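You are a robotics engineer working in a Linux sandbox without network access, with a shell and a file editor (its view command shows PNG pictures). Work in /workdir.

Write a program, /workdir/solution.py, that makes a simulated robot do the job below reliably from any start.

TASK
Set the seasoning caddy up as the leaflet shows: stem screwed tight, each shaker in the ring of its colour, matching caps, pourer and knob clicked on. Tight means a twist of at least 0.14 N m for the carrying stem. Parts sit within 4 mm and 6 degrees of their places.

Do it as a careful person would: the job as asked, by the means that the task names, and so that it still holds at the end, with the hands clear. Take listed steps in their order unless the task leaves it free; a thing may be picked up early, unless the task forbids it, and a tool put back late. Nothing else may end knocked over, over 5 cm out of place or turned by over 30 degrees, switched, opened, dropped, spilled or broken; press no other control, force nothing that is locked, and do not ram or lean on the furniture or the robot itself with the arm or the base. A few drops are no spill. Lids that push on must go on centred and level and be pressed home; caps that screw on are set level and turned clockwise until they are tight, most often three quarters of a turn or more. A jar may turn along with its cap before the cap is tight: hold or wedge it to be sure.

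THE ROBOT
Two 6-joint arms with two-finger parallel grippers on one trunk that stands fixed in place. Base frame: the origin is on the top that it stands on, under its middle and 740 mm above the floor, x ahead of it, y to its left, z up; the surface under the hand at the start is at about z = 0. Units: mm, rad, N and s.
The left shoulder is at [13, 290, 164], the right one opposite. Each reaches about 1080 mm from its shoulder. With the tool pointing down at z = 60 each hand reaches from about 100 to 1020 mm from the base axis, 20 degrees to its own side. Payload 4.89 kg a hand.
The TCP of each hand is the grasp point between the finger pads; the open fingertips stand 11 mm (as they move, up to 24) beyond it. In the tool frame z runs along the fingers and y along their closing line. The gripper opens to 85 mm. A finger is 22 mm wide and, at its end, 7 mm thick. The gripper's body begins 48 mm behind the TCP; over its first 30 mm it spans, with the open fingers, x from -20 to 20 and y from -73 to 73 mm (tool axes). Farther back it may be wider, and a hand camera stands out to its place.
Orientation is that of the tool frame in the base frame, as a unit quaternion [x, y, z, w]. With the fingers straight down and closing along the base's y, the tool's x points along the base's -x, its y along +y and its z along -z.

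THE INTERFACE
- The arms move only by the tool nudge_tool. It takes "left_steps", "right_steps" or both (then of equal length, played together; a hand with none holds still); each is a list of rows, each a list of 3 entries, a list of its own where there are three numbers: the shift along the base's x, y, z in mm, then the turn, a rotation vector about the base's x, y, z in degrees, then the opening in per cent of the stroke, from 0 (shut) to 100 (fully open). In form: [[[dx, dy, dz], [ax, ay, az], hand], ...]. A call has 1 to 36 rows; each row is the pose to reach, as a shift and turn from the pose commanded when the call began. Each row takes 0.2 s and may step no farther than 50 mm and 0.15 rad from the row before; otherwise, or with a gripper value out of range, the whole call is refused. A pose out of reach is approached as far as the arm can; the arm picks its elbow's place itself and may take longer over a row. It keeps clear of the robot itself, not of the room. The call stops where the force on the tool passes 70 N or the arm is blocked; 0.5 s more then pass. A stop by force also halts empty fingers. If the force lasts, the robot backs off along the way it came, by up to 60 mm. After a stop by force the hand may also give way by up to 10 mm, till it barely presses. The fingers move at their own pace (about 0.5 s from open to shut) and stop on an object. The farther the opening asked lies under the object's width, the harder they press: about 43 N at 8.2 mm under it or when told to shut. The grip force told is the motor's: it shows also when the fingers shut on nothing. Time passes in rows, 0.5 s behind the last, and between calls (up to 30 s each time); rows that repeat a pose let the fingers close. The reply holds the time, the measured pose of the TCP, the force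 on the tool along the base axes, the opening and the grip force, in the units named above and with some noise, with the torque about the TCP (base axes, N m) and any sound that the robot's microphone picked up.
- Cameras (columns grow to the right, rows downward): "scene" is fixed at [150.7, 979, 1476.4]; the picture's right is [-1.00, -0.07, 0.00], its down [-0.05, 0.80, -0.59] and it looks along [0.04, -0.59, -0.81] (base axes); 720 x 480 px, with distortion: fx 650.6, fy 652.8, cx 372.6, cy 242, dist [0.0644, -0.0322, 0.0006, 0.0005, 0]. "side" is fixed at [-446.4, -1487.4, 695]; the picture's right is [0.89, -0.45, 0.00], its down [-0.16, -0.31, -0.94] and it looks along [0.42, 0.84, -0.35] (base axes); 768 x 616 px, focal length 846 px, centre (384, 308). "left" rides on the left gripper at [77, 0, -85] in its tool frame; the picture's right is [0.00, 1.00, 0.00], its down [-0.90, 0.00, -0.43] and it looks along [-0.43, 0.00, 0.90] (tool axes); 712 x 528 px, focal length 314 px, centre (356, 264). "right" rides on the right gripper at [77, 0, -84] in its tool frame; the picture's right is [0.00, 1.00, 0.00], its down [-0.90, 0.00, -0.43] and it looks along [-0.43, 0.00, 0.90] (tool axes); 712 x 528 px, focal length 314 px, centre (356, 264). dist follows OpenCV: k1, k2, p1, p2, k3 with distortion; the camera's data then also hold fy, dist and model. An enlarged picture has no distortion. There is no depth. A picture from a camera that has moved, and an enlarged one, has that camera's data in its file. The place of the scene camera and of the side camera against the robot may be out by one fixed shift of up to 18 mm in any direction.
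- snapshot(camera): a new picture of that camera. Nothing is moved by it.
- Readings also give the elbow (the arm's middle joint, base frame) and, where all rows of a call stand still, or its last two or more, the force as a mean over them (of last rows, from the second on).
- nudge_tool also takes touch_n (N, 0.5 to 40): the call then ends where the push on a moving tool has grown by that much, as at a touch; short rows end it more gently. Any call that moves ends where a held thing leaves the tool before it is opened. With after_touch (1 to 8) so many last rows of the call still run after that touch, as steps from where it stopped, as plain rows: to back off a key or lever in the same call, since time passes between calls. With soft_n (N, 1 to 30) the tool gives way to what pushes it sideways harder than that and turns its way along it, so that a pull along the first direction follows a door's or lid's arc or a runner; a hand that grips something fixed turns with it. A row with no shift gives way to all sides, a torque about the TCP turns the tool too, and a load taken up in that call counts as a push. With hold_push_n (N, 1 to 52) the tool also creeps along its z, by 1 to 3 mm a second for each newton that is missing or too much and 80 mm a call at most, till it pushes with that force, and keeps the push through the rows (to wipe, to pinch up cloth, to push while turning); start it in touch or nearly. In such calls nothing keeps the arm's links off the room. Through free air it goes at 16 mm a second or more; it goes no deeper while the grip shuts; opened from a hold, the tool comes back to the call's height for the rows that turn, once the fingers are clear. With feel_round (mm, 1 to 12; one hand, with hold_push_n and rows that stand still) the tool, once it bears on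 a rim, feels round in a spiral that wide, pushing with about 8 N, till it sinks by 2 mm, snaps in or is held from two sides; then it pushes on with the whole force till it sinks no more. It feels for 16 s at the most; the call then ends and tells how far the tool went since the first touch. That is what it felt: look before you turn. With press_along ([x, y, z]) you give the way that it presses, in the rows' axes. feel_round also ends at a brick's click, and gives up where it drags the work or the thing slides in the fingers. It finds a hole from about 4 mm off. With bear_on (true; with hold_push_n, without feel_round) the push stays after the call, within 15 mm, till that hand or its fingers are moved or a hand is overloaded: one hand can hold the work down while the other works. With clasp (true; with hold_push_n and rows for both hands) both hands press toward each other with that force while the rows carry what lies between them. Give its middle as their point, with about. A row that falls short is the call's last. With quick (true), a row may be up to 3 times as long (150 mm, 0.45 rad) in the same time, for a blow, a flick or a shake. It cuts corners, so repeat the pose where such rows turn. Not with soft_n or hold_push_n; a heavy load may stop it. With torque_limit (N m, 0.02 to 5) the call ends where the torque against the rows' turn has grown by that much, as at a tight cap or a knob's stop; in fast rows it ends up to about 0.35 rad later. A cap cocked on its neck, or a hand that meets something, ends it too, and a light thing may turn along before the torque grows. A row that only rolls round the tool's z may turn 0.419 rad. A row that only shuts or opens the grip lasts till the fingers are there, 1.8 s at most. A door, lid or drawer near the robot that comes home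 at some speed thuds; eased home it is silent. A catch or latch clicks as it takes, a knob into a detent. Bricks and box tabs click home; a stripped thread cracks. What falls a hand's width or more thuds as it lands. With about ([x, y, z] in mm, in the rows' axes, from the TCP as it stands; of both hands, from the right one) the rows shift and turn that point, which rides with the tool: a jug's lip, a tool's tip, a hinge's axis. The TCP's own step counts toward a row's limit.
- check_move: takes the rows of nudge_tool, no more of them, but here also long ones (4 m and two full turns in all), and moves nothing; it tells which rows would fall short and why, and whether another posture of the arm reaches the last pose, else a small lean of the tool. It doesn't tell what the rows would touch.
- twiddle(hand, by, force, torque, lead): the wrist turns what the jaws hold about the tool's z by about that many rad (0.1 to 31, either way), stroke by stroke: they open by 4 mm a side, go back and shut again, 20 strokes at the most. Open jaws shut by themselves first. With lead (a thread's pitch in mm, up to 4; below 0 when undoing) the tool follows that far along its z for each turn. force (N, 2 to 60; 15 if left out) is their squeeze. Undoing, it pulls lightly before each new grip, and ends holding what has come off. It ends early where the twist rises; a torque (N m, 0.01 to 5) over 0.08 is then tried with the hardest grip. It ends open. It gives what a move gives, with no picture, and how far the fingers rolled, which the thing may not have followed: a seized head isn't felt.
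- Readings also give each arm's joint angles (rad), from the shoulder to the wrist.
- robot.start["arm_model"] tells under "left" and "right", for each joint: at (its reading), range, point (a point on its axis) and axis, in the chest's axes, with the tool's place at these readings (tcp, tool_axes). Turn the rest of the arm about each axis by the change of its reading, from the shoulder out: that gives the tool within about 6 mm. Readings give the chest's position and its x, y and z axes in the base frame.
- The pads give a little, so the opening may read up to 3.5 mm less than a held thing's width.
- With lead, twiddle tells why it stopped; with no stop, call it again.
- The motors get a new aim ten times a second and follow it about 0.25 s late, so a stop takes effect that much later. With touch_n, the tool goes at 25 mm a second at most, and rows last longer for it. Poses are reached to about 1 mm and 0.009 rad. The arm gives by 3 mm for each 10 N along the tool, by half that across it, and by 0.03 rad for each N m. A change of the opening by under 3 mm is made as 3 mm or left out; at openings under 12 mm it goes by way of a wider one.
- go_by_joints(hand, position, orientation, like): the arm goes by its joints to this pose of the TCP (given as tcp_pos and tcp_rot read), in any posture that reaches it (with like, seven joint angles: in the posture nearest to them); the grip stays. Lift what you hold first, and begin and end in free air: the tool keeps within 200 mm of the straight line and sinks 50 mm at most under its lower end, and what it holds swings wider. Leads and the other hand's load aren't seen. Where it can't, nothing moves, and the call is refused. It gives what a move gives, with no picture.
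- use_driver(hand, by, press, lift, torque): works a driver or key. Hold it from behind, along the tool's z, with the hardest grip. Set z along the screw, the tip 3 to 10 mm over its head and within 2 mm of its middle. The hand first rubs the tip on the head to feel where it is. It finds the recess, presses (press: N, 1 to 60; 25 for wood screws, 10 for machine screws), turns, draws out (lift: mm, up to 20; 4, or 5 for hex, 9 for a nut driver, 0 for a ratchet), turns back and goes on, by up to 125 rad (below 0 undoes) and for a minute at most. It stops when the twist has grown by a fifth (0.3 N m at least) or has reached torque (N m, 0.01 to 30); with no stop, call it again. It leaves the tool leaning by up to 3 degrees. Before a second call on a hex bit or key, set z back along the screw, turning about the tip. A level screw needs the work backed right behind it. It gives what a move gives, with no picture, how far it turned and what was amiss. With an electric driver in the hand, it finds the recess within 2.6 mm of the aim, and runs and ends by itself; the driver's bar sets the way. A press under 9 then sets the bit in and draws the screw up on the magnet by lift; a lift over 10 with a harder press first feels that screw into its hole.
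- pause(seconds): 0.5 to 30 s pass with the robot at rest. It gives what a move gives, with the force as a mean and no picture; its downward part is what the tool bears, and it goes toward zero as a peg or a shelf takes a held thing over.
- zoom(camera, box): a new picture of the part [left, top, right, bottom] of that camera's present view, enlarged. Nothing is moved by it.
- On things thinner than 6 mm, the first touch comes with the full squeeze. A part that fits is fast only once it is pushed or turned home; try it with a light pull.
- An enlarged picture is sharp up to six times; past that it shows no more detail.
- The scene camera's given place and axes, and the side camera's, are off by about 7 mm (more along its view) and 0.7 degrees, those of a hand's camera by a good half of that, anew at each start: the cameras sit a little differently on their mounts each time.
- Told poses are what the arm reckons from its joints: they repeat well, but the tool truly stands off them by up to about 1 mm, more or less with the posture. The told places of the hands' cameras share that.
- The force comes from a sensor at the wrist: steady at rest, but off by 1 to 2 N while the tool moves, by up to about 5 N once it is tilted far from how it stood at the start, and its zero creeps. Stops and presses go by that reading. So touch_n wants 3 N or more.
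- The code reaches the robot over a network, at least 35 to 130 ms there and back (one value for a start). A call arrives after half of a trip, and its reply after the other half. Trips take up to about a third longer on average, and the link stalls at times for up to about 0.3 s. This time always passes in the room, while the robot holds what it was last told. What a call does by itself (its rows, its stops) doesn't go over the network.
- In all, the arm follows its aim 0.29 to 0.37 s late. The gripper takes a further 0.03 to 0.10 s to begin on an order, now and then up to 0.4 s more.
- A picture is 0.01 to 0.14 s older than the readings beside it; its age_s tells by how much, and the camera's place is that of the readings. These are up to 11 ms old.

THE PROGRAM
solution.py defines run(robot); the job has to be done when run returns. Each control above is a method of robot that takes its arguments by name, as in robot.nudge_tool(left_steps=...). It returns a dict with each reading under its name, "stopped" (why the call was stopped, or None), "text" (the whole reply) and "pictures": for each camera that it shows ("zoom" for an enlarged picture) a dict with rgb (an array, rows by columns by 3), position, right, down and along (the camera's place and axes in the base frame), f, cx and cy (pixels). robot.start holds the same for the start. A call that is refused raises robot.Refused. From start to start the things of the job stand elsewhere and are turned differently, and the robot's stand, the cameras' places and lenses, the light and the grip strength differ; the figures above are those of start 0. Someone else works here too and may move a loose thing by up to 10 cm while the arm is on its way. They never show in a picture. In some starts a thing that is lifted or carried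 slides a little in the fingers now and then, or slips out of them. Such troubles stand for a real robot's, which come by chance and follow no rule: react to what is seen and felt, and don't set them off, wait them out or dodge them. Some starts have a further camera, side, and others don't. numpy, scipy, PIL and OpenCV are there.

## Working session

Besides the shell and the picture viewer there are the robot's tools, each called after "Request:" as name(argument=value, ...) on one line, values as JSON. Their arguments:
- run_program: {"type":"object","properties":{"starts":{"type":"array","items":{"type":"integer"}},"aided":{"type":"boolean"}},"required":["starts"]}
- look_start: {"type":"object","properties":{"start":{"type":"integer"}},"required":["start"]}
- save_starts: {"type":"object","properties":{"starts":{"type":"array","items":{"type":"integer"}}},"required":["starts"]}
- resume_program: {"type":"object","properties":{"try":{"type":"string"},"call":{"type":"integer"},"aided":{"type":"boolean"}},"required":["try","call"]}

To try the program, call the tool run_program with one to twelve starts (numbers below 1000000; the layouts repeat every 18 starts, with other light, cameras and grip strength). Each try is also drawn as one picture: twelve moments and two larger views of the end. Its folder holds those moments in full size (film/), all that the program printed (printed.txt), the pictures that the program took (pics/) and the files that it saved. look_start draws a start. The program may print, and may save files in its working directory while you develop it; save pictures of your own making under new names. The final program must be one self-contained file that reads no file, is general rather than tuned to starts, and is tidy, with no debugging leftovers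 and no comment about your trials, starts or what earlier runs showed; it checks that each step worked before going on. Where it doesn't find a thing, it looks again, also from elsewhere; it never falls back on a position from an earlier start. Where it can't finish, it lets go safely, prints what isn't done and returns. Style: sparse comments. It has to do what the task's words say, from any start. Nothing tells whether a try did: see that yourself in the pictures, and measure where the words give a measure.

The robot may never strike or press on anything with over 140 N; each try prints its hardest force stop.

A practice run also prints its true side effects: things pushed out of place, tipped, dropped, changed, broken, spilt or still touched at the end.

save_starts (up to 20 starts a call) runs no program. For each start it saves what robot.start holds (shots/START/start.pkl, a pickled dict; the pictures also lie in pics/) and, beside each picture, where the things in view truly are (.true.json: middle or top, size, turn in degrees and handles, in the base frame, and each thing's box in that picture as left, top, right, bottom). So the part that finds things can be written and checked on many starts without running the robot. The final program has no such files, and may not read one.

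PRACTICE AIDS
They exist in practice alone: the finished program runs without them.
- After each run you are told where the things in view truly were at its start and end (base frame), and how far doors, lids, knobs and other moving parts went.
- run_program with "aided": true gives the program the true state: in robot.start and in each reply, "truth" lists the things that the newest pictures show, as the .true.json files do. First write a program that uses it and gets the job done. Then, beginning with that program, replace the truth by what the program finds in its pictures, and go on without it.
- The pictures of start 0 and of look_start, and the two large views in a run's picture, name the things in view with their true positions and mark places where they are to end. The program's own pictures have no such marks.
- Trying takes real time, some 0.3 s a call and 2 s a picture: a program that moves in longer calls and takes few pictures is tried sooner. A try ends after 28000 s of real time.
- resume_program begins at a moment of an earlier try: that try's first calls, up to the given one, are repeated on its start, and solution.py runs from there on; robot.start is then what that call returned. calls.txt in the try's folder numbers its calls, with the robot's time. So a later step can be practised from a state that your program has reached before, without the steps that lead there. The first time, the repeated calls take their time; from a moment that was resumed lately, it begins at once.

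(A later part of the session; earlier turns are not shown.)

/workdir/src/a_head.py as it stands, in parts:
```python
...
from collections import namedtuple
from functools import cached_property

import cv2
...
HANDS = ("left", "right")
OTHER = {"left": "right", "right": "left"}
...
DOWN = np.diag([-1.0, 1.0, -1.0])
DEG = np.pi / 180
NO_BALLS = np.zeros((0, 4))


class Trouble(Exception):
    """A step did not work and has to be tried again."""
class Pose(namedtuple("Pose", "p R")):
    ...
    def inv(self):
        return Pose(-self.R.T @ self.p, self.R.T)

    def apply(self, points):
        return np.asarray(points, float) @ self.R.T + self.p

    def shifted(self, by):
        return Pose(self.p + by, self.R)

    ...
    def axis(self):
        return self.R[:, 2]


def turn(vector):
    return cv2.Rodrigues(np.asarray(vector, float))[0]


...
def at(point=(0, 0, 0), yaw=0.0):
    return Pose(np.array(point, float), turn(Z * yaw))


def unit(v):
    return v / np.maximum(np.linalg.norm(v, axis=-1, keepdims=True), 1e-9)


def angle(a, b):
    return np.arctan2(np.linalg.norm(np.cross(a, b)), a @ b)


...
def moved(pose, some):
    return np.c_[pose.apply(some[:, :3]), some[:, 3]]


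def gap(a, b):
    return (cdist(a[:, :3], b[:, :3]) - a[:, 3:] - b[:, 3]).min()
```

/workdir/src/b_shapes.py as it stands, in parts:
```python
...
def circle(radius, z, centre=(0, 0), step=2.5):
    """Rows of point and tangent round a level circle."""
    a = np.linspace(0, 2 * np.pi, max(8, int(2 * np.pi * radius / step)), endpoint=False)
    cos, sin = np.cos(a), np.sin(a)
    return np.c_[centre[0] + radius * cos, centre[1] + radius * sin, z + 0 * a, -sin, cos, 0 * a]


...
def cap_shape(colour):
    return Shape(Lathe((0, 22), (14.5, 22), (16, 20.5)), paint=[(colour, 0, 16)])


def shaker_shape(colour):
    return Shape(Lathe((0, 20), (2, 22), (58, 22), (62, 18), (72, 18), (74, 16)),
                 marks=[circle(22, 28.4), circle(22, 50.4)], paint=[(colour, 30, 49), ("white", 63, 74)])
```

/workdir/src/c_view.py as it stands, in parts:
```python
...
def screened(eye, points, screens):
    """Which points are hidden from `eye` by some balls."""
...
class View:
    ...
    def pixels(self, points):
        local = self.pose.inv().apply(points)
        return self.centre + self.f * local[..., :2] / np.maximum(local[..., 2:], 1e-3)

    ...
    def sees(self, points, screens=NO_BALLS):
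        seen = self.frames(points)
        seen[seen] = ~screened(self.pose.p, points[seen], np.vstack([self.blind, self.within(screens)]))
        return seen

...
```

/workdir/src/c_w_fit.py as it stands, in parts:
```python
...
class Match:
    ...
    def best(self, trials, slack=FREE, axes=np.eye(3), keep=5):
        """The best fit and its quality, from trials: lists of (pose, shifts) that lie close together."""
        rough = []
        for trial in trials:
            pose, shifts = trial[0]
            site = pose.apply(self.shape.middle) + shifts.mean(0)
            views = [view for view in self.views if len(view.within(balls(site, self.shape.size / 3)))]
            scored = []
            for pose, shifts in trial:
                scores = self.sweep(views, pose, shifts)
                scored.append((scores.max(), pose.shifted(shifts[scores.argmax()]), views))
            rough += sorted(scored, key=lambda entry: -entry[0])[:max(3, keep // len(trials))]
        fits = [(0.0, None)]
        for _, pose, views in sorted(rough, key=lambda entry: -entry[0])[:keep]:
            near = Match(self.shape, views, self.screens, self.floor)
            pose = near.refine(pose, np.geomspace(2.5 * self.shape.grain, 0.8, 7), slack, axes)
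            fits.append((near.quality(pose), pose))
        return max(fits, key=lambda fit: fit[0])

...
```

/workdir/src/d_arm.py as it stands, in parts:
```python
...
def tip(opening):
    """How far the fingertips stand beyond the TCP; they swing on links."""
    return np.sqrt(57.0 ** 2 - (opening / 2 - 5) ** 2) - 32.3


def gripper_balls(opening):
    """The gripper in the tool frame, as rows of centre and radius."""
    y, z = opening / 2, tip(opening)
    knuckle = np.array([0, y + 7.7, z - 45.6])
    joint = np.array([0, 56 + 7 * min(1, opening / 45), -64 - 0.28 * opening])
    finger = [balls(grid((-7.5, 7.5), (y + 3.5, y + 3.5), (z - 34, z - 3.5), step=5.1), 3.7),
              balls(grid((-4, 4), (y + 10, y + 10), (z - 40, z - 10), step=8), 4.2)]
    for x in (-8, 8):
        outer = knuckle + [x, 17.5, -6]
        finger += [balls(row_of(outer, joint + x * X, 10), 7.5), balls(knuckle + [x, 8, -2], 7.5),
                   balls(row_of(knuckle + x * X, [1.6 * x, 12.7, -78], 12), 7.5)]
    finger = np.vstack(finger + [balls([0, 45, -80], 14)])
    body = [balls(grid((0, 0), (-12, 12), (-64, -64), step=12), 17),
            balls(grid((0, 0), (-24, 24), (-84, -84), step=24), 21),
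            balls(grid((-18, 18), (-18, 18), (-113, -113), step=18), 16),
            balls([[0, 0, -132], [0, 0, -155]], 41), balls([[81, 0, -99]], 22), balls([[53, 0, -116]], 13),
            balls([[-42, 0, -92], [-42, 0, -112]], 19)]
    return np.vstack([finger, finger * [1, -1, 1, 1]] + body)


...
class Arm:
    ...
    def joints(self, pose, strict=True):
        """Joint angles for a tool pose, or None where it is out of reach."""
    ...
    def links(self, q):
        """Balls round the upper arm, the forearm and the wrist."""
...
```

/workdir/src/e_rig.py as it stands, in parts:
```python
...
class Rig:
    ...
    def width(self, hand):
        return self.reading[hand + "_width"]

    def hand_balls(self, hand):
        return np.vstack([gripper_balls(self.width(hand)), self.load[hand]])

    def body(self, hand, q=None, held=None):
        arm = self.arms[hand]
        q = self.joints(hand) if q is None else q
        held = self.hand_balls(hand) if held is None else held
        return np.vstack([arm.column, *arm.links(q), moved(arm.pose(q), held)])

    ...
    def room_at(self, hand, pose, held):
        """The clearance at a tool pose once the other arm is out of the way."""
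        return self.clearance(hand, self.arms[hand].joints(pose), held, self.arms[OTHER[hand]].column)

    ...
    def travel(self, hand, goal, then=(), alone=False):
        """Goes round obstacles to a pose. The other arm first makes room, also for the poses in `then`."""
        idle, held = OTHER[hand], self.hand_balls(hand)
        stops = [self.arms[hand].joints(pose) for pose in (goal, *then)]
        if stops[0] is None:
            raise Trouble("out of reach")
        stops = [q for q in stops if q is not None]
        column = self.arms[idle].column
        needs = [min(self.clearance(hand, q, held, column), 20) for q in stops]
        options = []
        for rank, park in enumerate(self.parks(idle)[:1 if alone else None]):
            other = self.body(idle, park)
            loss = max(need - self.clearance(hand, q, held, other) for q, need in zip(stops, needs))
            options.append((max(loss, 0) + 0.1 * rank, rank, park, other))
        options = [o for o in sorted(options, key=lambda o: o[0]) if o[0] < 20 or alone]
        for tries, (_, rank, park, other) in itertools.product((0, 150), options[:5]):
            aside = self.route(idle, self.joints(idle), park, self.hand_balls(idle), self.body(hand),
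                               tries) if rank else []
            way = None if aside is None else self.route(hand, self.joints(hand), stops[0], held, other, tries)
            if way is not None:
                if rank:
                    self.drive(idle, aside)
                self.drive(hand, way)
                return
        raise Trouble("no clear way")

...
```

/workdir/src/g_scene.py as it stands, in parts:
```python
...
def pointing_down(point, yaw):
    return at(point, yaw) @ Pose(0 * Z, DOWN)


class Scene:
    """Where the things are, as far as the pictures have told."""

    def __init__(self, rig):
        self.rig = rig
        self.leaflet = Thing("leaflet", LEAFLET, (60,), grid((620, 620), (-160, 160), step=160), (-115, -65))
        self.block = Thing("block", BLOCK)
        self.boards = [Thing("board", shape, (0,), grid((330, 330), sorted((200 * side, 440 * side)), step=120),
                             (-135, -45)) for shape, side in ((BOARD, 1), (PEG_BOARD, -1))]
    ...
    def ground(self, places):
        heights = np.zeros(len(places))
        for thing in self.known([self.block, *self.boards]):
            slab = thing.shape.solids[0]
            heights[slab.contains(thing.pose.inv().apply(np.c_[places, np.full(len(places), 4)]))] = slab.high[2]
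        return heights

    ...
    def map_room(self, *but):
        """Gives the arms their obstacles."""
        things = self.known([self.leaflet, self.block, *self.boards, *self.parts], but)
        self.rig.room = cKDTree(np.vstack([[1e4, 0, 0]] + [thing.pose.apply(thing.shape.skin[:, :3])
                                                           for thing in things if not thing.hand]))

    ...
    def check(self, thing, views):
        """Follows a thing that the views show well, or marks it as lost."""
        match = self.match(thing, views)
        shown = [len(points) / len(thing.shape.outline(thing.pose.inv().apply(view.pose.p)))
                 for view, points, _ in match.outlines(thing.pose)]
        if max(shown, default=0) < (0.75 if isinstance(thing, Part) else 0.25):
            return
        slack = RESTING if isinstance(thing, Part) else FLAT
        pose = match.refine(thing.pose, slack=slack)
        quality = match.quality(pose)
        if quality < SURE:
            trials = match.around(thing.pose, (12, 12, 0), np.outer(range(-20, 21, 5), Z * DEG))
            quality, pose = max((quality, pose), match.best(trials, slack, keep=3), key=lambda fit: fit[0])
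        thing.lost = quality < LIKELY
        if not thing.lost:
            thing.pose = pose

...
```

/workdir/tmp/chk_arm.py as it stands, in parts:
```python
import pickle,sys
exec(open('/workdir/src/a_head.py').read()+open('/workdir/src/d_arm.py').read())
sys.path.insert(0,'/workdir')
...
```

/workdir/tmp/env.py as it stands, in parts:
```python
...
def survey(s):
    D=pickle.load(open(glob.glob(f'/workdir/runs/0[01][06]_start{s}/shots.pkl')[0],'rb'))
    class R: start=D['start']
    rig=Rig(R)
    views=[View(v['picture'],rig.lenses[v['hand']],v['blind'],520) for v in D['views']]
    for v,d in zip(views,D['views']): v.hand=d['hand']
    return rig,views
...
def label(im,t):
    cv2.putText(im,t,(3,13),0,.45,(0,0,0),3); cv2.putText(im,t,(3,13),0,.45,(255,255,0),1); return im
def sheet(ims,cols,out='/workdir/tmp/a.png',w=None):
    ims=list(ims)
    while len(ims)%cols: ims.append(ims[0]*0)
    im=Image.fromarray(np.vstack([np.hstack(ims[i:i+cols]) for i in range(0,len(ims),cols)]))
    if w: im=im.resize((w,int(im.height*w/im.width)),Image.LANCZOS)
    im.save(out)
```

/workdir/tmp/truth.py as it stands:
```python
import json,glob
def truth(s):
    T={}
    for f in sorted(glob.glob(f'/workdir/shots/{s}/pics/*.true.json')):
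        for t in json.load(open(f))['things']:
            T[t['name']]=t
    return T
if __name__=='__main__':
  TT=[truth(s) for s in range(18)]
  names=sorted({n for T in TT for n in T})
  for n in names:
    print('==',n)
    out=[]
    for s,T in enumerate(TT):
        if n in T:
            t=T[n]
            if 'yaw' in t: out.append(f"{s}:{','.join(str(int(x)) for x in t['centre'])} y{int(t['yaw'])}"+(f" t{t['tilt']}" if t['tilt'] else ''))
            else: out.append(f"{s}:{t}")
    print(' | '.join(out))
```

View /workdir/tmp/a.png

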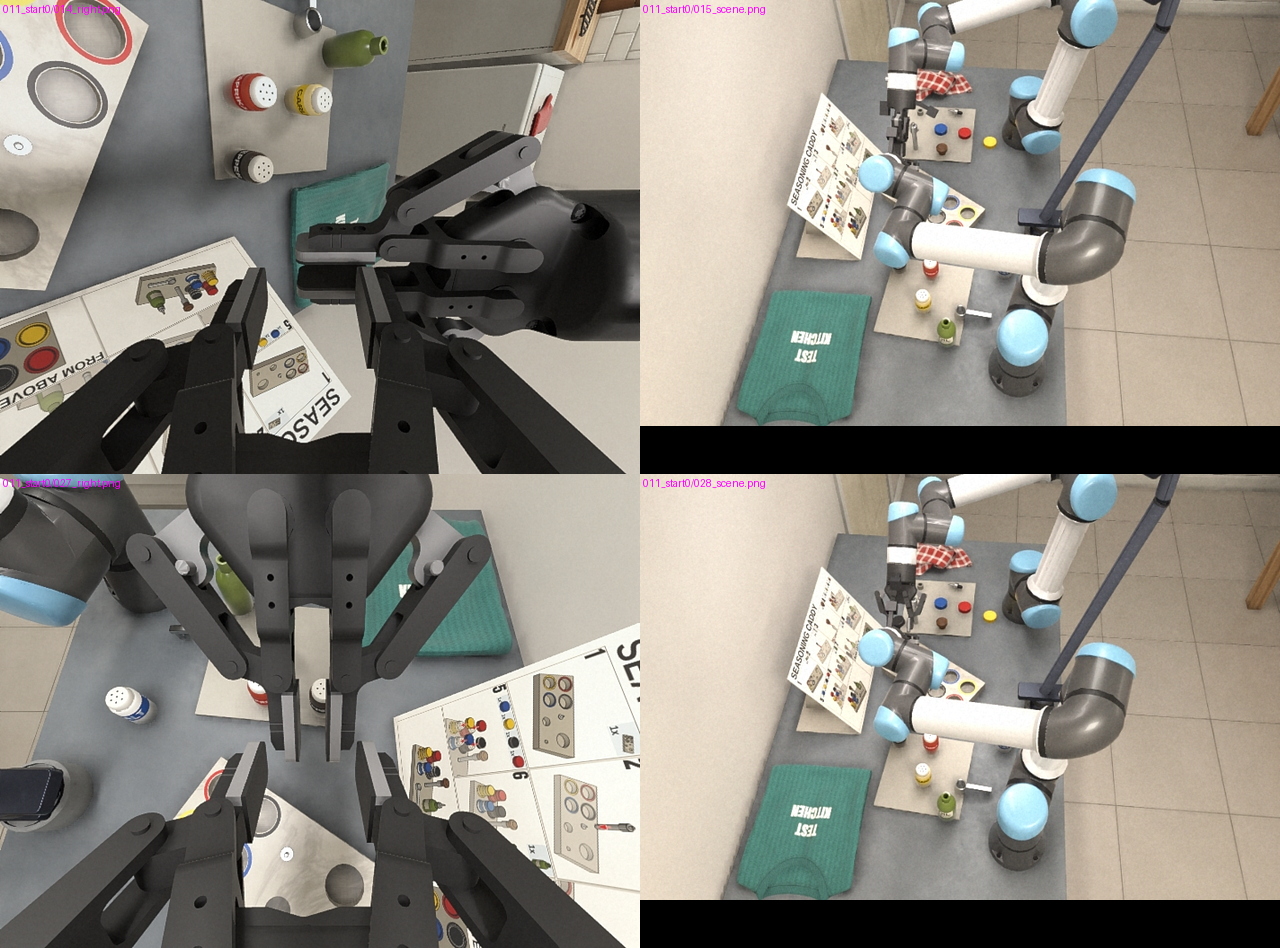

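```bash
cd /workdir; mkdir -p bak && cp -r src bak/src_0
cat > src/f_parts.py <<'EOF'
# ---------------------------------------------------------------- the things of the job

Hold = namedtuple("Hold", "pose width cost")
TOP, SIDE, BOTTOM = 0, 90, 180
ROUND = tuple(range(0, 360, 15))


def holds(point, width, reach, pitch, cost=0.0, spins=ROUND):
    """Tool poses in a part's frame that pinch `point`, the fingertips' corners passing it by `reach`."""
    point = point * Z if np.isscalar(point) else np.array(point, float)
    leans = (0, 15, -15, 30, -30, 45, -45) if pitch == SIDE else (0, 15, -15, 30, -30)
    found = []
    for spin, lean, roll in itertools.product(spins, leans, (0, np.pi) if pitch == SIDE else (0,)):
        R = turn(Z * spin * DEG) @ turn(Y * (pitch + lean) * DEG) @ DOWN @ turn(Z * roll)
        bite = (reach - 11 * abs(np.sin(lean * DEG))) / np.cos(lean * DEG)
        if bite > 1:
            found.append(Hold(Pose(point + (bite - tip(width)) * R[:, 2], R), width, cost + abs(lean) / 15))
    return found


class Thing:
    """Something on the table. `tilts` are the ways in which it may rest, in degrees, the likeliest first."""

    def __init__(self, name, shape, tilts=(0,), sites=None, yaws=(-180, 180)):
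        self.name, self.shape, self.tilts, self.sites, self.yaws = name, shape, tilts, sites, yaws
        self.pose, self.lost, self.seated, self.hand = None, True, False, None
        self.doubts = []

    @property
    def middle(self):
        return self.pose.apply(self.shape.middle)


class Part(Thing):
    """A thing that goes onto `base` at `seat` (in the block's frame), first meeting it `entry` mm higher.
    Fingertips press it home at `crown`."""

    def __init__(self, name, shape, tilts, base, seat, entry, fastening, grips, crown=None):
        super().__init__(name, shape, tilts)
        self.base, self.seat, self.entry, self.fastening, self.holds = base, at(seat), entry, fastening, grips
        self.crown = np.array(crown or (0, 0, shape.top), float)
        self.in_hand, self.origin, self.done, self.tries = None, None, False, 0
        self.skin = cKDTree(np.vstack([solid.skin(2.0)[:, :3] for solid in shape.solids]))

    def upright(self, in_hand):
        """Whether it can be put in its place when it sits like this in the tool's frame."""
        return angle(in_hand.axis, -Z) < (5 if self.fastening == "screw" else 40) * DEG


def caddy_parts(block):
    """The parts in the order of the leaflet."""
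    usual = (0, 90, 180, 70, 110, 20)
    stem = Part("stem", STEM, (0, 88), block, (*STUD, 32), 12, "screw",
                holds(100, 24.6, 10, TOP) + holds(50, 16, 7.5, SIDE) + holds(35, 16, 7.5, SIDE, 1))
    knob = Part("knob", KNOB, usual, stem, (*STUD, 144), 12, "click",
                holds(23.5, 38, 10, TOP) + holds(23.5, 38, 14, SIDE) + holds(0, 24, 8, SIDE) + holds(6, 24, 6, BOTTOM))
    grips = holds(50, 44, 9, TOP) + holds(18, 44, 16, SIDE) + holds(47, 44, 16, SIDE, 1) + holds(10, 44, 12, BOTTOM)
    shakers = [Part(f"{colour} shaker", shaker_shape(colour), usual, block, (*ring, FLOOR), 18, None, grips)
               for colour, ring in RINGS.items()]
    grips = holds(9.5, 44, 6.5, TOP) + holds(7, 44, 12, SIDE) + holds(6.5, 44, 6.5, BOTTOM)
    caps = [Part(f"{colour} cap", cap_shape(colour), (0, 20, 180, 160, 90), shaker, (*ring, 74), 12, "click", grips)
            for (colour, ring), shaker in zip(RINGS.items(), shakers)]
    cruet = Part("cruet", CRUET, usual, block, (*CRUET_WELL, FLOOR), 18, None,
                 holds(101, 24, 9, TOP) + holds(40, 50, 18, SIDE) + holds(58, 50, 18, SIDE, 1)
                 + holds(25, 50, 18, SIDE, 1) + holds(12, 50, 14, BOTTOM))
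    pourer = Part("pourer", POURER, (90, 75, 105, 0), cruet, (*CRUET_WELL, 106), 16, "click",
                  holds(23.5, 21, 5.5, TOP) + holds(2.5, 12.6, 8, SIDE) + holds(0, 12.6, 8, SIDE, 1)
                  + holds(28.5, 21, 8, SIDE, 2), (0, 0, 27.5))
    grips = holds(26, 32, 4.5, TOP, 3) + holds(8, 32, 8, BOTTOM)
    for x in (35, 50, 62):
        grips += holds((x, 0, 28), 12, 6, TOP, x / 50, (0, 180)) + holds((x, 0, 24), 12, 6, BOTTOM, 0, (0, 180))
    for side, roll in itertools.product((1, -1), (0, np.pi)):
        R = turn(X * side * np.pi / 2) @ turn(Z * roll)
        grips.append(Hold(Pose(16 * Z + (12 - tip(32)) * R[:, 2], R), 32, 0))
    scoop = Part("scoop", SCOOP, (0, 180, 90, -90), block, (*CUP_WELL, FLOOR), 18, None, grips, (38, 0, 31.5))
    return [stem, knob, *shakers, *caps, cruet, pourer, scoop]


EOF
cat > src/h_plan.py <<'EOF'
# ---------------------------------------------------------------- choosing holds and poses

HOVER, RELEASE, PRESSING = 55.0, 11.0, 14.0


def back(pose, by):
    return pose @ at((0, 0, -by))


def tilt(tool):
    return angle(tool.axis, -Z) / DEG


def cheapest(options, rest):
    """The least total cost and its option. `options` are pairs of a first cost and an option."""
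    best = np.inf, None
    for cost, option in sorted(options, key=first):
        if cost >= best[0]:
            break
        best = min(best, (cost + rest(option), option), key=first)
    return best


def shortage(room, wanted):
    return np.inf if room < 1 else max(wanted - room, 0) ** 2 / 15


class Planner:
    """Chooses among the ways to take, pass and place a part; after failures the choice is varied."""

    def __init__(self, scene):
        self.scene, self.rig = scene, scene.rig

    def effort(self, hand, tool, part):
        q = self.rig.arms[hand].joints(tool)
        if q is None:
            return np.inf
        roll = 0.15 * abs(q[5] - self.rig.joints(hand)[5]) + 2 * max(abs(q[5]) - 2.5, 0)
        return (tilt(tool) / 20) ** 2 + roll + self.rig.rng.uniform(0, min(part.tries, 4))

    def crowding(self, hand, tool, width, opening):
        """A cost for how near the hand comes to other things on its way to a pose."""
        wide = gripper_balls(opening)
        if any(self.rig.room_at(hand, tool, held) < 0.8 for held in (wide, gripper_balls(width))):
            return np.inf
        way = back(tool, 12), back(tool, 45), back(tool, 80), tool.shifted(50 * Z)
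        return shortage(min(self.rig.room_at(hand, pose, wide) for pose in way), 13)

    def blindness(self, hand, tool, points, screens):
        return 5 * screened((tool @ self.rig.lenses[hand].mount).p, points, screens).mean()

    def standoff(self, hand, tool):
        """A clear pose behind the given one from which to look at it."""
        held = self.rig.hand_balls(hand)
        return max((back(tool, by) for by in (130, 100, 80)),
                   key=lambda pose: min(self.rig.room_at(hand, pose, held), 18))

    def placing(self, hand, part, in_hand, width, seat):
        """The cost and tool pose with which a part is best put at `seat`."""
        screens, rim = self.scene.screens(part, part.base), seat.apply(circle(25, part.entry, step=10)[:, :3])
        tools = [seat @ at(yaw=spin * DEG) @ in_hand.inv() for spin in (ROUND if part.shape.round else (0,))]
        carried = np.vstack([gripper_balls(width), moved(in_hand, part.shape.balls)])

        def rest(tool):
            cost = self.crowding(hand, tool.shifted(1.5 * Z), width, width + RELEASE)
            if cost < np.inf:
                cost += shortage(self.rig.room_at(hand, tool.shifted((part.entry + HOVER) * Z), carried), 13)
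                cost += self.blindness(hand, tool.shifted((part.entry + 6) * Z), rim, screens)
            return cost

        return cheapest([(self.effort(hand, tool, part), tool) for tool in tools], rest)

    def pressing(self, part, width):
        """The hand and pose that set the fingertips on a seated part's crown."""
        crown = (self.scene.block.pose @ part.seat).apply(part.crown)
        tools = [back(pointing_down(crown, spin * DEG), tip(width)) for spin in ROUND]
        _, choice = cheapest([(self.effort(hand, tool, part) + np.linalg.norm(self.rig.tool(hand).p - tool.p) / 100,
                               (hand, tool)) for hand in HANDS for tool in tools],
                             lambda option: self.crowding(*option, width, width))
        if choice is None:
            raise Trouble(f"no hand can reach the {part.name}")
        return choice

    def takeovers(self, part, in_hand, width):
        """Costs and holds with which the other hand can take a held part by its top."""
        giver = np.vstack([moved(back(in_hand.inv(), by), gripper_balls(width + RELEASE * wider))
                           for by, wider in ((0, 0), (0, 1), (20, 1))])
        found = []
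        for hold in part.holds:
            if part.upright(hold.pose.inv()):
                taker = np.vstack([moved(back(hold.pose, by), gripper_balls(hold.width + 20 * wider))
                                   for by, wider in ((0, 0), (0, 1), (25, 1))])
                spread = angle(hold.pose.axis, in_hand.inv().axis) / DEG
                cost = shortage(gap(giver, taker), 8) + 1.5 * hold.cost + max(spread - 90, 0) / 20
                if cost < np.inf and self.fits(part, hold, hold.width + 20):
                    found.append((cost, hold))
        return sorted(found, key=first)

    def fits(self, part, hold, opening):
        fingers = np.vstack([moved(back(hold.pose, by), gripper_balls(opening)) for by in (0, 15)]
                            + [moved(hold.pose, gripper_balls(hold.width + 4))])
        return (part.skin.query(fingers[:, :3])[0] > fingers[:, 3]).all()

    def grasp(self, part):
        """The hand, hold and opening with which a loose part is best taken."""
        seat, screens = self.scene.block.pose @ part.seat, self.scene.screens(part)
        skin, later = part.pose.apply(part.shape.skin[::25, :3]), {}

        def onward(hand, hold):
            in_hand = hold.pose.inv()
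            key = hand, hold.width, *np.round(np.r_[in_hand.p, 10 * in_hand.axis, in_hand.R[0] * (not part.shape.round)])
            if key not in later:
                later[key] = (self.placing(hand, part, in_hand, hold.width, seat)[0] if part.upright(in_hand)
                              else min((cost for cost, _ in self.takeovers(part, in_hand, hold.width)), default=np.inf))
            return later[key]

        def rest(option):
            hand, hold, opening = option
            tool = part.pose @ hold.pose
            cost = self.crowding(hand, tool, hold.width, opening) if self.fits(part, hold, opening) else np.inf
            if cost < np.inf:
                cost += onward(hand, hold) + self.blindness(hand, back(tool, 45), skin, screens)
            return cost

        options = []
        for hand, hold in itertools.product(HANDS, part.holds):
            tool = part.pose @ hold.pose
            if tilt(tool) < 52:
                cost = (self.effort(hand, tool, part) + hold.cost + 8 * (not part.upright(hold.pose.inv()))
                        + np.linalg.norm(tool.p - self.rig.arms[hand].origin) / 150)
                options += [(cost + extra, (hand, hold, hold.width + by)) for by, extra in ((24, 0), (14, 2), (8, 6))]
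        return cheapest(options, rest)[1]

    def meeting(self, part):
        """The giver's pose and the taker's hold for passing a part to the other hand."""
        rig, giver, taker = self.rig, part.hand, OTHER[part.hand]
        across = Y * (-1 if giver == "left" else 1)
        options = []
        for cost, hold in self.takeovers(part, part.in_hand, rig.width(giver))[:10]:
            relative = part.in_hand @ hold.pose
            for _ in range(120):
                middle = Z + relative.axis + rig.rng.normal(0, 0.2, 3)
                level = Rotation.align_vectors([across, -Z], [unit(Z - relative.axis), unit(middle)])[0].as_matrix()
                pose = Pose(rig.rng.uniform((300, -200, 170), (540, 200, 400)), turn(rig.rng.normal(0, 0.4, 3)) @ level)
                efforts = self.effort(giver, pose, part) + self.effort(taker, pose @ relative, part)
                options.append((cost + efforts / 4 + pose.p[2] / 80, (pose, hold)))

        def rest(option):
            pose, hold = option
            goal, held = pose @ part.in_hand @ hold.pose, gripper_balls(hold.width + 20)
            rooms = [rig.room_at(giver, tool, rig.hand_balls(giver)) for tool in (pose, back(pose, 60))]
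            rooms += [rig.room_at(taker, tool, held) for tool in (goal, back(goal, 80))]
            if min(rooms) > 0:
                for a, b in ((pose, goal), (back(pose, 60), goal), (pose, back(goal, 80))):
                    qa, qb = rig.arms[giver].joints(a), rig.arms[taker].joints(b)
                    rooms += [gap(np.vstack(rig.arms[giver].links(qa)), rig.body(taker, qb, held)) - 20,
                              gap(np.vstack(rig.arms[taker].links(qb)), rig.body(giver, qa)) - 20]
            return shortage(min(rooms) - 8, 15)

        _, choice = cheapest(options, rest)
        if choice is None:
            raise Trouble(f"the other hand cannot take the {part.name}")
        return choice


EOF
python3 - <<'EOF'
import re
p='/workdir/src/a_head.py'; s=open(p).read()
s=s.replace("from functools import cached_property\n","from functools import cached_property, lru_cache\nfrom operator import itemgetter\n")
s=s.replace("NO_BALLS = np.zeros((0, 4))\n","NO_BALLS = np.zeros((0, 4))\nfirst = itemgetter(0)\n")
s=s.replace('''    return np.arctan2(np.linalg.norm(np.cross(a, b)), a @ b)''','''    return np.arccos(np.clip(a @ b, -1, 1))''')
open(p,'w').write(s)
p='/workdir/src/d_arm.py'; s=open(p).read()
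s=s.replace("def gripper_balls","@lru_cache(256)\ndef gripper_balls")
open(p,'w').write(s)
for f in ('c_w_fit','e_rig','g_scene'):
    p=f'/workdir/src/{f}.py'; s=open(p).read()
    s=s.replace("key=lambda fit: fit[0]","key=first").replace("key=lambda o: o[0]","key=first").replace("key=lambda entry: -entry[0]","key=first, reverse=True")
    open(p,'w').write(s)
EOF
cat > tmp/p1.py <<'EOF'
exec(open('/workdir/tmp/env.py').read())
def load(s):
    D=pickle.load(open(glob.glob(f'/workdir/runs/0[01][06]_start{s}/shots.pkl')[0],'rb'))
    class R: start=dict(D['start'])
    rig=Rig(R); sc=Scene(rig); F=pickle.load(open(f'/workdir/tmp/found_{s}.pkl','rb'))
    for i,th in enumerate([sc.leaflet,sc.block,*sc.boards,*sc.parts]):
        if th.name+str(i) in F:
            th.pose=Pose(*F[th.name+str(i)]); th.lost=False
            if i>3:
                if 'cap' in th.name and th.pose.axis[2]<-.5: th.pose=th.pose@Pose(16*Z,DOWN)
                P=th.pose.apply(th.shape.skin[:,:3]); low=(P[:,2]-sc.ground(P[:,:2])).min()
                if abs(low)<4: th.pose=th.pose.shifted(-low*Z)
    return rig,sc,Planner(sc)
if __name__=='__main__':
  for s in map(int,sys.argv[1:]):
    rig,sc,pl=load(s); o=f'{s}({s%18}): '; t00=time.time()
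    for p in sc.parts:
        if p.lost: p.seated=True; p.lost=False; continue
        if p.shape.round: p.pose=levelled(p.pose)
        sc.map_room(p); t0=time.time()
        g=pl.grasp(p)
        if g is None: o+=f'!!{p.name} NONE {p.middle.round()} '
        else:
            h,hold,op=g; tool=p.pose@hold.pose; c=pl.crowding(h,tool,hold.width,op); ih=hold.pose.inv(); x=''
            if not p.upright(ih):
                p.hand=h; p.in_hand=ih; rig.reading[h+'_width']=hold.width; rig.load[h]=moved(ih,p.shape.balls)
                try:
                    pose,h2=pl.meeting(p); x=f' HO z{pose.p[2]:.0f} t{tilt(pose):.0f}/{tilt(pose@ih@h2.pose):.0f} lean{angle(h2.pose.axis,-Z)/DEG:.0f} A{hold.width}'
                    rig.load[h]=NO_BALLS; p.hand=None; hp=OTHER[h]; ih=h2.pose.inv(); hold=h2
                except Trouble as e: x=' !!'+str(e); rig.load[h]=NO_BALLS; p.hand=None; hp=h
            else: hp=h
            pc,pt=pl.placing(hp,p,ih,hold.width,sc.block.pose@p.seat)
            if x or c>1 or pc>2.5 or tilt(tool)>10 or op-g[1].width<20 or time.time()-t0>3: o+=f'[{p.name} {h[0]} tilt{tilt(tool):.0f} op+{op-g[1].width:.0f} c{c:.1f}{x} pc{pc:.1f} {time.time()-t0:.0f}s] '
        p.seated=True
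    print(o,'%.0fs'%(time.time()-t00),flush=True)
EOF
python3 - <<'EOF'
p='/workdir/src/g_scene.py'; s=open(p).read()
s=s.replace('''class Scene:''','''def levelled(pose):
    """The same pose of a round thing, with its x axis level."""
    x = unit(np.cross(pose.axis, Z)) if abs(pose.axis[2]) < 0.998 else unit(X - pose.axis * pose.axis[0])
    return Pose(pose.p, np.array([x, np.cross(pose.axis, x), pose.axis]).T)


class Scene:''')
open(p,'w').write(s)
EOF
(python3 tmp/p1.py 18 19 20 21 22 23 24 25 26 > tmp/o1 2>&1 &  python3 tmp/p1.py 27 28 29 30 31 32 33 34 35 > tmp/o2 2>&1; wait); cat tmp/o1 tmp/o2
```

```text
18(0): [red cap r tilt15 op+24 c0.0 pc0.6 0s] [black cap r tilt16 op+24 c0.0 pc0.1 0s] [yellow cap l tilt15 op+24 c0.0 pc0.6 1s] [pourer r tilt13 op+24 c0.0 HO z183 t56/37 lean15 A12.6 pc0.6 2s] [scoop l tilt11 op+24 c0.3 pc1.6 1s]  8s
19(1): [blue shaker l tilt1 op+24 c0.0 HO z173 t39/54 lean0 A44 pc1.3 1s] [red cap r tilt14 op+24 c0.0 pc0.6 1s] [black cap r tilt15 op+24 c0.0 pc0.9 0s] [pourer r tilt16 op+24 c0.0 HO z173 t46/60 lean0 A12.6 pc0.0 2s] [scoop l tilt10 op+24 c0.0 pc1.5 0s]  6s
20(2): [red cap r tilt22 op+24 c0.1 pc0.6 0s] [cruet l tilt1 op+24 c0.0 HO z171 t50/41 lean0 A50 pc0.0 1s] [pourer r tilt17 op+24 c0.0 HO z173 t38/52 lean15 A12.6 pc0.6 1s] [scoop l tilt15 op+24 c0.0 pc1.5 1s]  7s
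21(3): [blue shaker r tilt1 op+24 c0.2 HO z171 t53/37 lean0 A44 pc1.4 1s] [pourer r tilt1 op+24 c0.0 HO z175 t40/50 lean0 A12.6 pc0.0 1s]  5s
22(4): [black shaker l tilt15 op+24 c0.0 HO z184 t41/34 lean0 A44 pc0.4 1s] [red cap l tilt15 op+24 c0.0 pc0.0 0s] [black cap r tilt16 op+24 c0.0 pc0.6 0s] [pourer r tilt2 op+24 c0.0 HO z175 t40/50 lean0 A12.6 pc0.0 1s] [scoop l tilt15 op+24 c0.0 pc1.4 1s]  7s
23(5): !!black shaker NONE [ 84. 305.  22.] [red cap r tilt16 op+24 c0.0 pc0.6 0s] [black cap r tilt15 op+24 c0.0 pc0.6 0s] [yellow cap r tilt15 op+24 c0.0 pc0.6 1s] [pourer r tilt2 op+24 c0.0 HO z175 t44/46 lean0 A12.6 pc0.0 1s] [scoop l tilt16 op+24 c0.0 pc1.5 1s]  8s
24(6): [black cap r tilt16 op+24 c0.0 pc0.7 0s] [yellow cap r tilt12 op+24 c0.0 pc0.6 0s] [pourer r tilt4 op+24 c0.0 HO z171 t53/37 lean0 A12.6 pc0.0 1s] [scoop l tilt14 op+24 c0.0 pc1.7 1s]  5s
25(7): [black shaker l tilt2 op+24 c0.0 HO z171 t50/41 lean0 A44 pc0.4 1s] [red cap r tilt17 op+24 c0.0 pc0.6 0s] [black cap r tilt15 op+24 c0.0 pc0.6 0s] [blue cap r tilt14 op+24 c0.0 pc0.6 1s] [pourer r tilt2 op+24 c0.3 HO z171 t40/51 lean0 A12.6 pc0.0 1s] [scoop l tilt14 op+24 c0.0 pc1.5 0s]  5s
26(8): [blue shaker r tilt1 op+24 c0.0 HO z171 t53/37 lean0 A44 pc1.3 1s] [yellow cap r tilt13 op+24 c0.0 pc0.6 0s] [pourer r tilt13 op+14 c1.2 HO z173 t38/52 lean15 A12.6 pc0.6 3s] [scoop r tilt8 op+24 c2.2 pc2.2 1s]  8s
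27(9): [knob r tilt15 op+24 c0.0 pc0.6 0s] [red cap r tilt16 op+24 c0.0 pc0.6 0s] [black cap r tilt11 op+24 c0.0 pc0.1 0s] [pourer r tilt1 op+24 c0.0 HO z171 t53/37 lean0 A12.6 pc0.0 2s]  7s
28(10): [black shaker r tilt1 op+24 c0.0 HO z171 t53/37 lean0 A44 pc0.4 1s] [red cap r tilt15 op+24 c0.0 pc0.6 0s] [black cap r tilt16 op+24 c0.0 pc0.6 0s] [pourer r tilt0 op+24 c0.0 HO z172 t54/37 lean0 A12.6 pc0.0 1s] [scoop l tilt15 op+24 c0.0 pc1.7 0s]  6s
29(11): [knob r tilt15 op+24 c0.0 pc0.6 0s] [black shaker l tilt15 op+24 c0.0 pc0.8 1s] [blue shaker r tilt1 op+24 c0.0 HO z171 t53/37 lean0 A44 pc1.4 2s] [red cap l tilt1 op+24 c1.1 pc0.0 1s] [pourer r tilt3 op+24 c0.1 HO z189 t47/45 lean0 A12.6 pc0.0 1s]  8s
30(12): [knob r tilt15 op+24 c0.0 pc0.6 1s] [blue shaker l tilt0 op+24 c0.0 HO z175 t44/49 lean0 A44 pc1.4 2s] [red cap r tilt32 op+24 c0.0 pc2.3 1s] [yellow cap r tilt16 op+24 c0.0 pc0.6 0s] [cruet l tilt20 op+24 c0.0 HO z175 t57/49 lean0 A50 pc0.0 2s] [pourer r tilt1 op+24 c0.0 HO z177 t39/53 lean0 A12.6 pc0.0 1s] [scoop l tilt16 op+24 c0.0 pc1.5 0s]  10s
31(13): [red cap r tilt16 op+24 c0.0 pc0.6 0s] [yellow cap r tilt14 op+24 c0.0 pc0.0 0s] [pourer r tilt2 op+24 c0.0 HO z172 t56/35 lean0 A12.6 pc0.0 1s] [scoop l tilt13 op+24 c0.0 pc1.5 1s]  7s
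32(14): [blue shaker l tilt10 op+24 c0.0 pc1.4 2s] !!cruet NONE [537. 110.  21.] [pourer r tilt1 op+24 c0.0 HO z175 t50/41 lean0 A12.6 pc0.0 1s]  13s
33(15): [red cap r tilt15 op+24 c0.0 pc0.6 0s] [cruet l tilt7 op+24 c0.0 HO z171 t42/34 lean0 A50 pc0.0 1s] [pourer r tilt1 op+24 c0.0 HO z175 t40/50 lean0 A12.6 pc0.0 1s] [scoop l tilt10 op+24 c0.0 pc1.5 1s]  8s
34(16): [red cap r tilt30 op+24 c0.0 pc2.3 1s] [black cap r tilt16 op+24 c0.0 pc0.6 0s] [pourer r tilt15 op+24 c0.0 HO z175 t51/57 lean0 A12.6 pc0.0 1s] [scoop l tilt15 op+24 c0.0 pc1.5 1s]  6s
35(17): [red cap r tilt14 op+24 c0.0 pc0.6 1s] [yellow cap r tilt17 op+24 c0.0 pc0.0 0s] [pourer r tilt14 op+24 c0.0 HO z188 t45/46 lean15 A12.6 pc0.6 2s] [scoop r tilt15 op+24 c0.0 pc1.6 1s]  6s
```

```bash
cd /workdir; cat > tmp/p2.py <<'EOF'
__name__='x'
exec(open('/workdir/tmp/p1.py').read())
ims=[]
for s,n in ((23,'black shaker'),(32,'cruet'),(33,'cruet'),(30,'cruet')):
    rig,sc,pl=load(s); _,V=survey(s); p=[q for q in sc.parts if q.name==n][0]
    V=sorted(V,key=lambda v:-v.sees(p.pose.apply(p.shape.skin[:,:3])).mean())[:4]
    for v in V:
        u=v.pixels(p.middle); M=np.array([[1,0,200-u[0]],[0,1,150-u[1]]]); ims.append(label(cv2.warpAffine(v.image,M,(400,300)),f'{s} {n}'))
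    print(s,p.pose.p,p.pose.axis,sc.leaflet.pose.p,sc.leaflet.pose.R[:,0],truth(s%18)['caddy leaflet'])
sheet(ims,4)
EOF
python3 tmp/p2.py
```

```text
23 [120.74 305.93  21.86] [-1.   -0.03  0.01] [497.2  -70.57   0.  ] [ 0.06 -1.    0.  ] {'name': 'caddy leaflet', 'centre': [591.0, -64.0, 133.0], 'size': [420.0, 193.0, 265.0], 'yaw': -87.0, 'tilt': 0, 'foot_top_z': [0.0, 265.0], 'box': [464, 102, 768, 417]}
32 [536.81 164.7   21.31] [ 0.   -1.   -0.01] [543.92   6.57   0.  ] [-0.12 -0.99 -0.  ] {'name': 'caddy leaflet', 'centre': [636.0, -1.0, 133.0], 'size': [420.0, 193.0, 265.0], 'yaw': -97.0, 'tilt': 0, 'foot_top_z': [0.0, 265.0], 'box': [0, 76, 293, 395]}
33 [457.82 156.99  21.91] [0.93 0.04 0.37] [530.86 -32.12   0.  ] [-0.05 -1.    0.  ] {'name': 'caddy leaflet', 'centre': [624.0, -39.0, 133.0], 'size': [420.0, 193.0, 265.0], 'yaw': -93.0, 'tilt': 0, 'foot_top_z': [0.0, 265.0], 'box': [36, 107, 353, 412]}
30 [179.84 266.83  27.52] [-1.   -0.01 -0.04] [531.73 -61.91  -0.  ] [ 0.12 -0.99  0.  ] {'name': 'caddy leaflet', 'centre': [621.0, -53.0, 133.0], 'size': [420.0, 193.0, 265.0], 'yaw': -84.0, 'tilt': 0, 'foot_top_z': [0.0, 265.0], 'box': [46, 170, 207, 440]}
```

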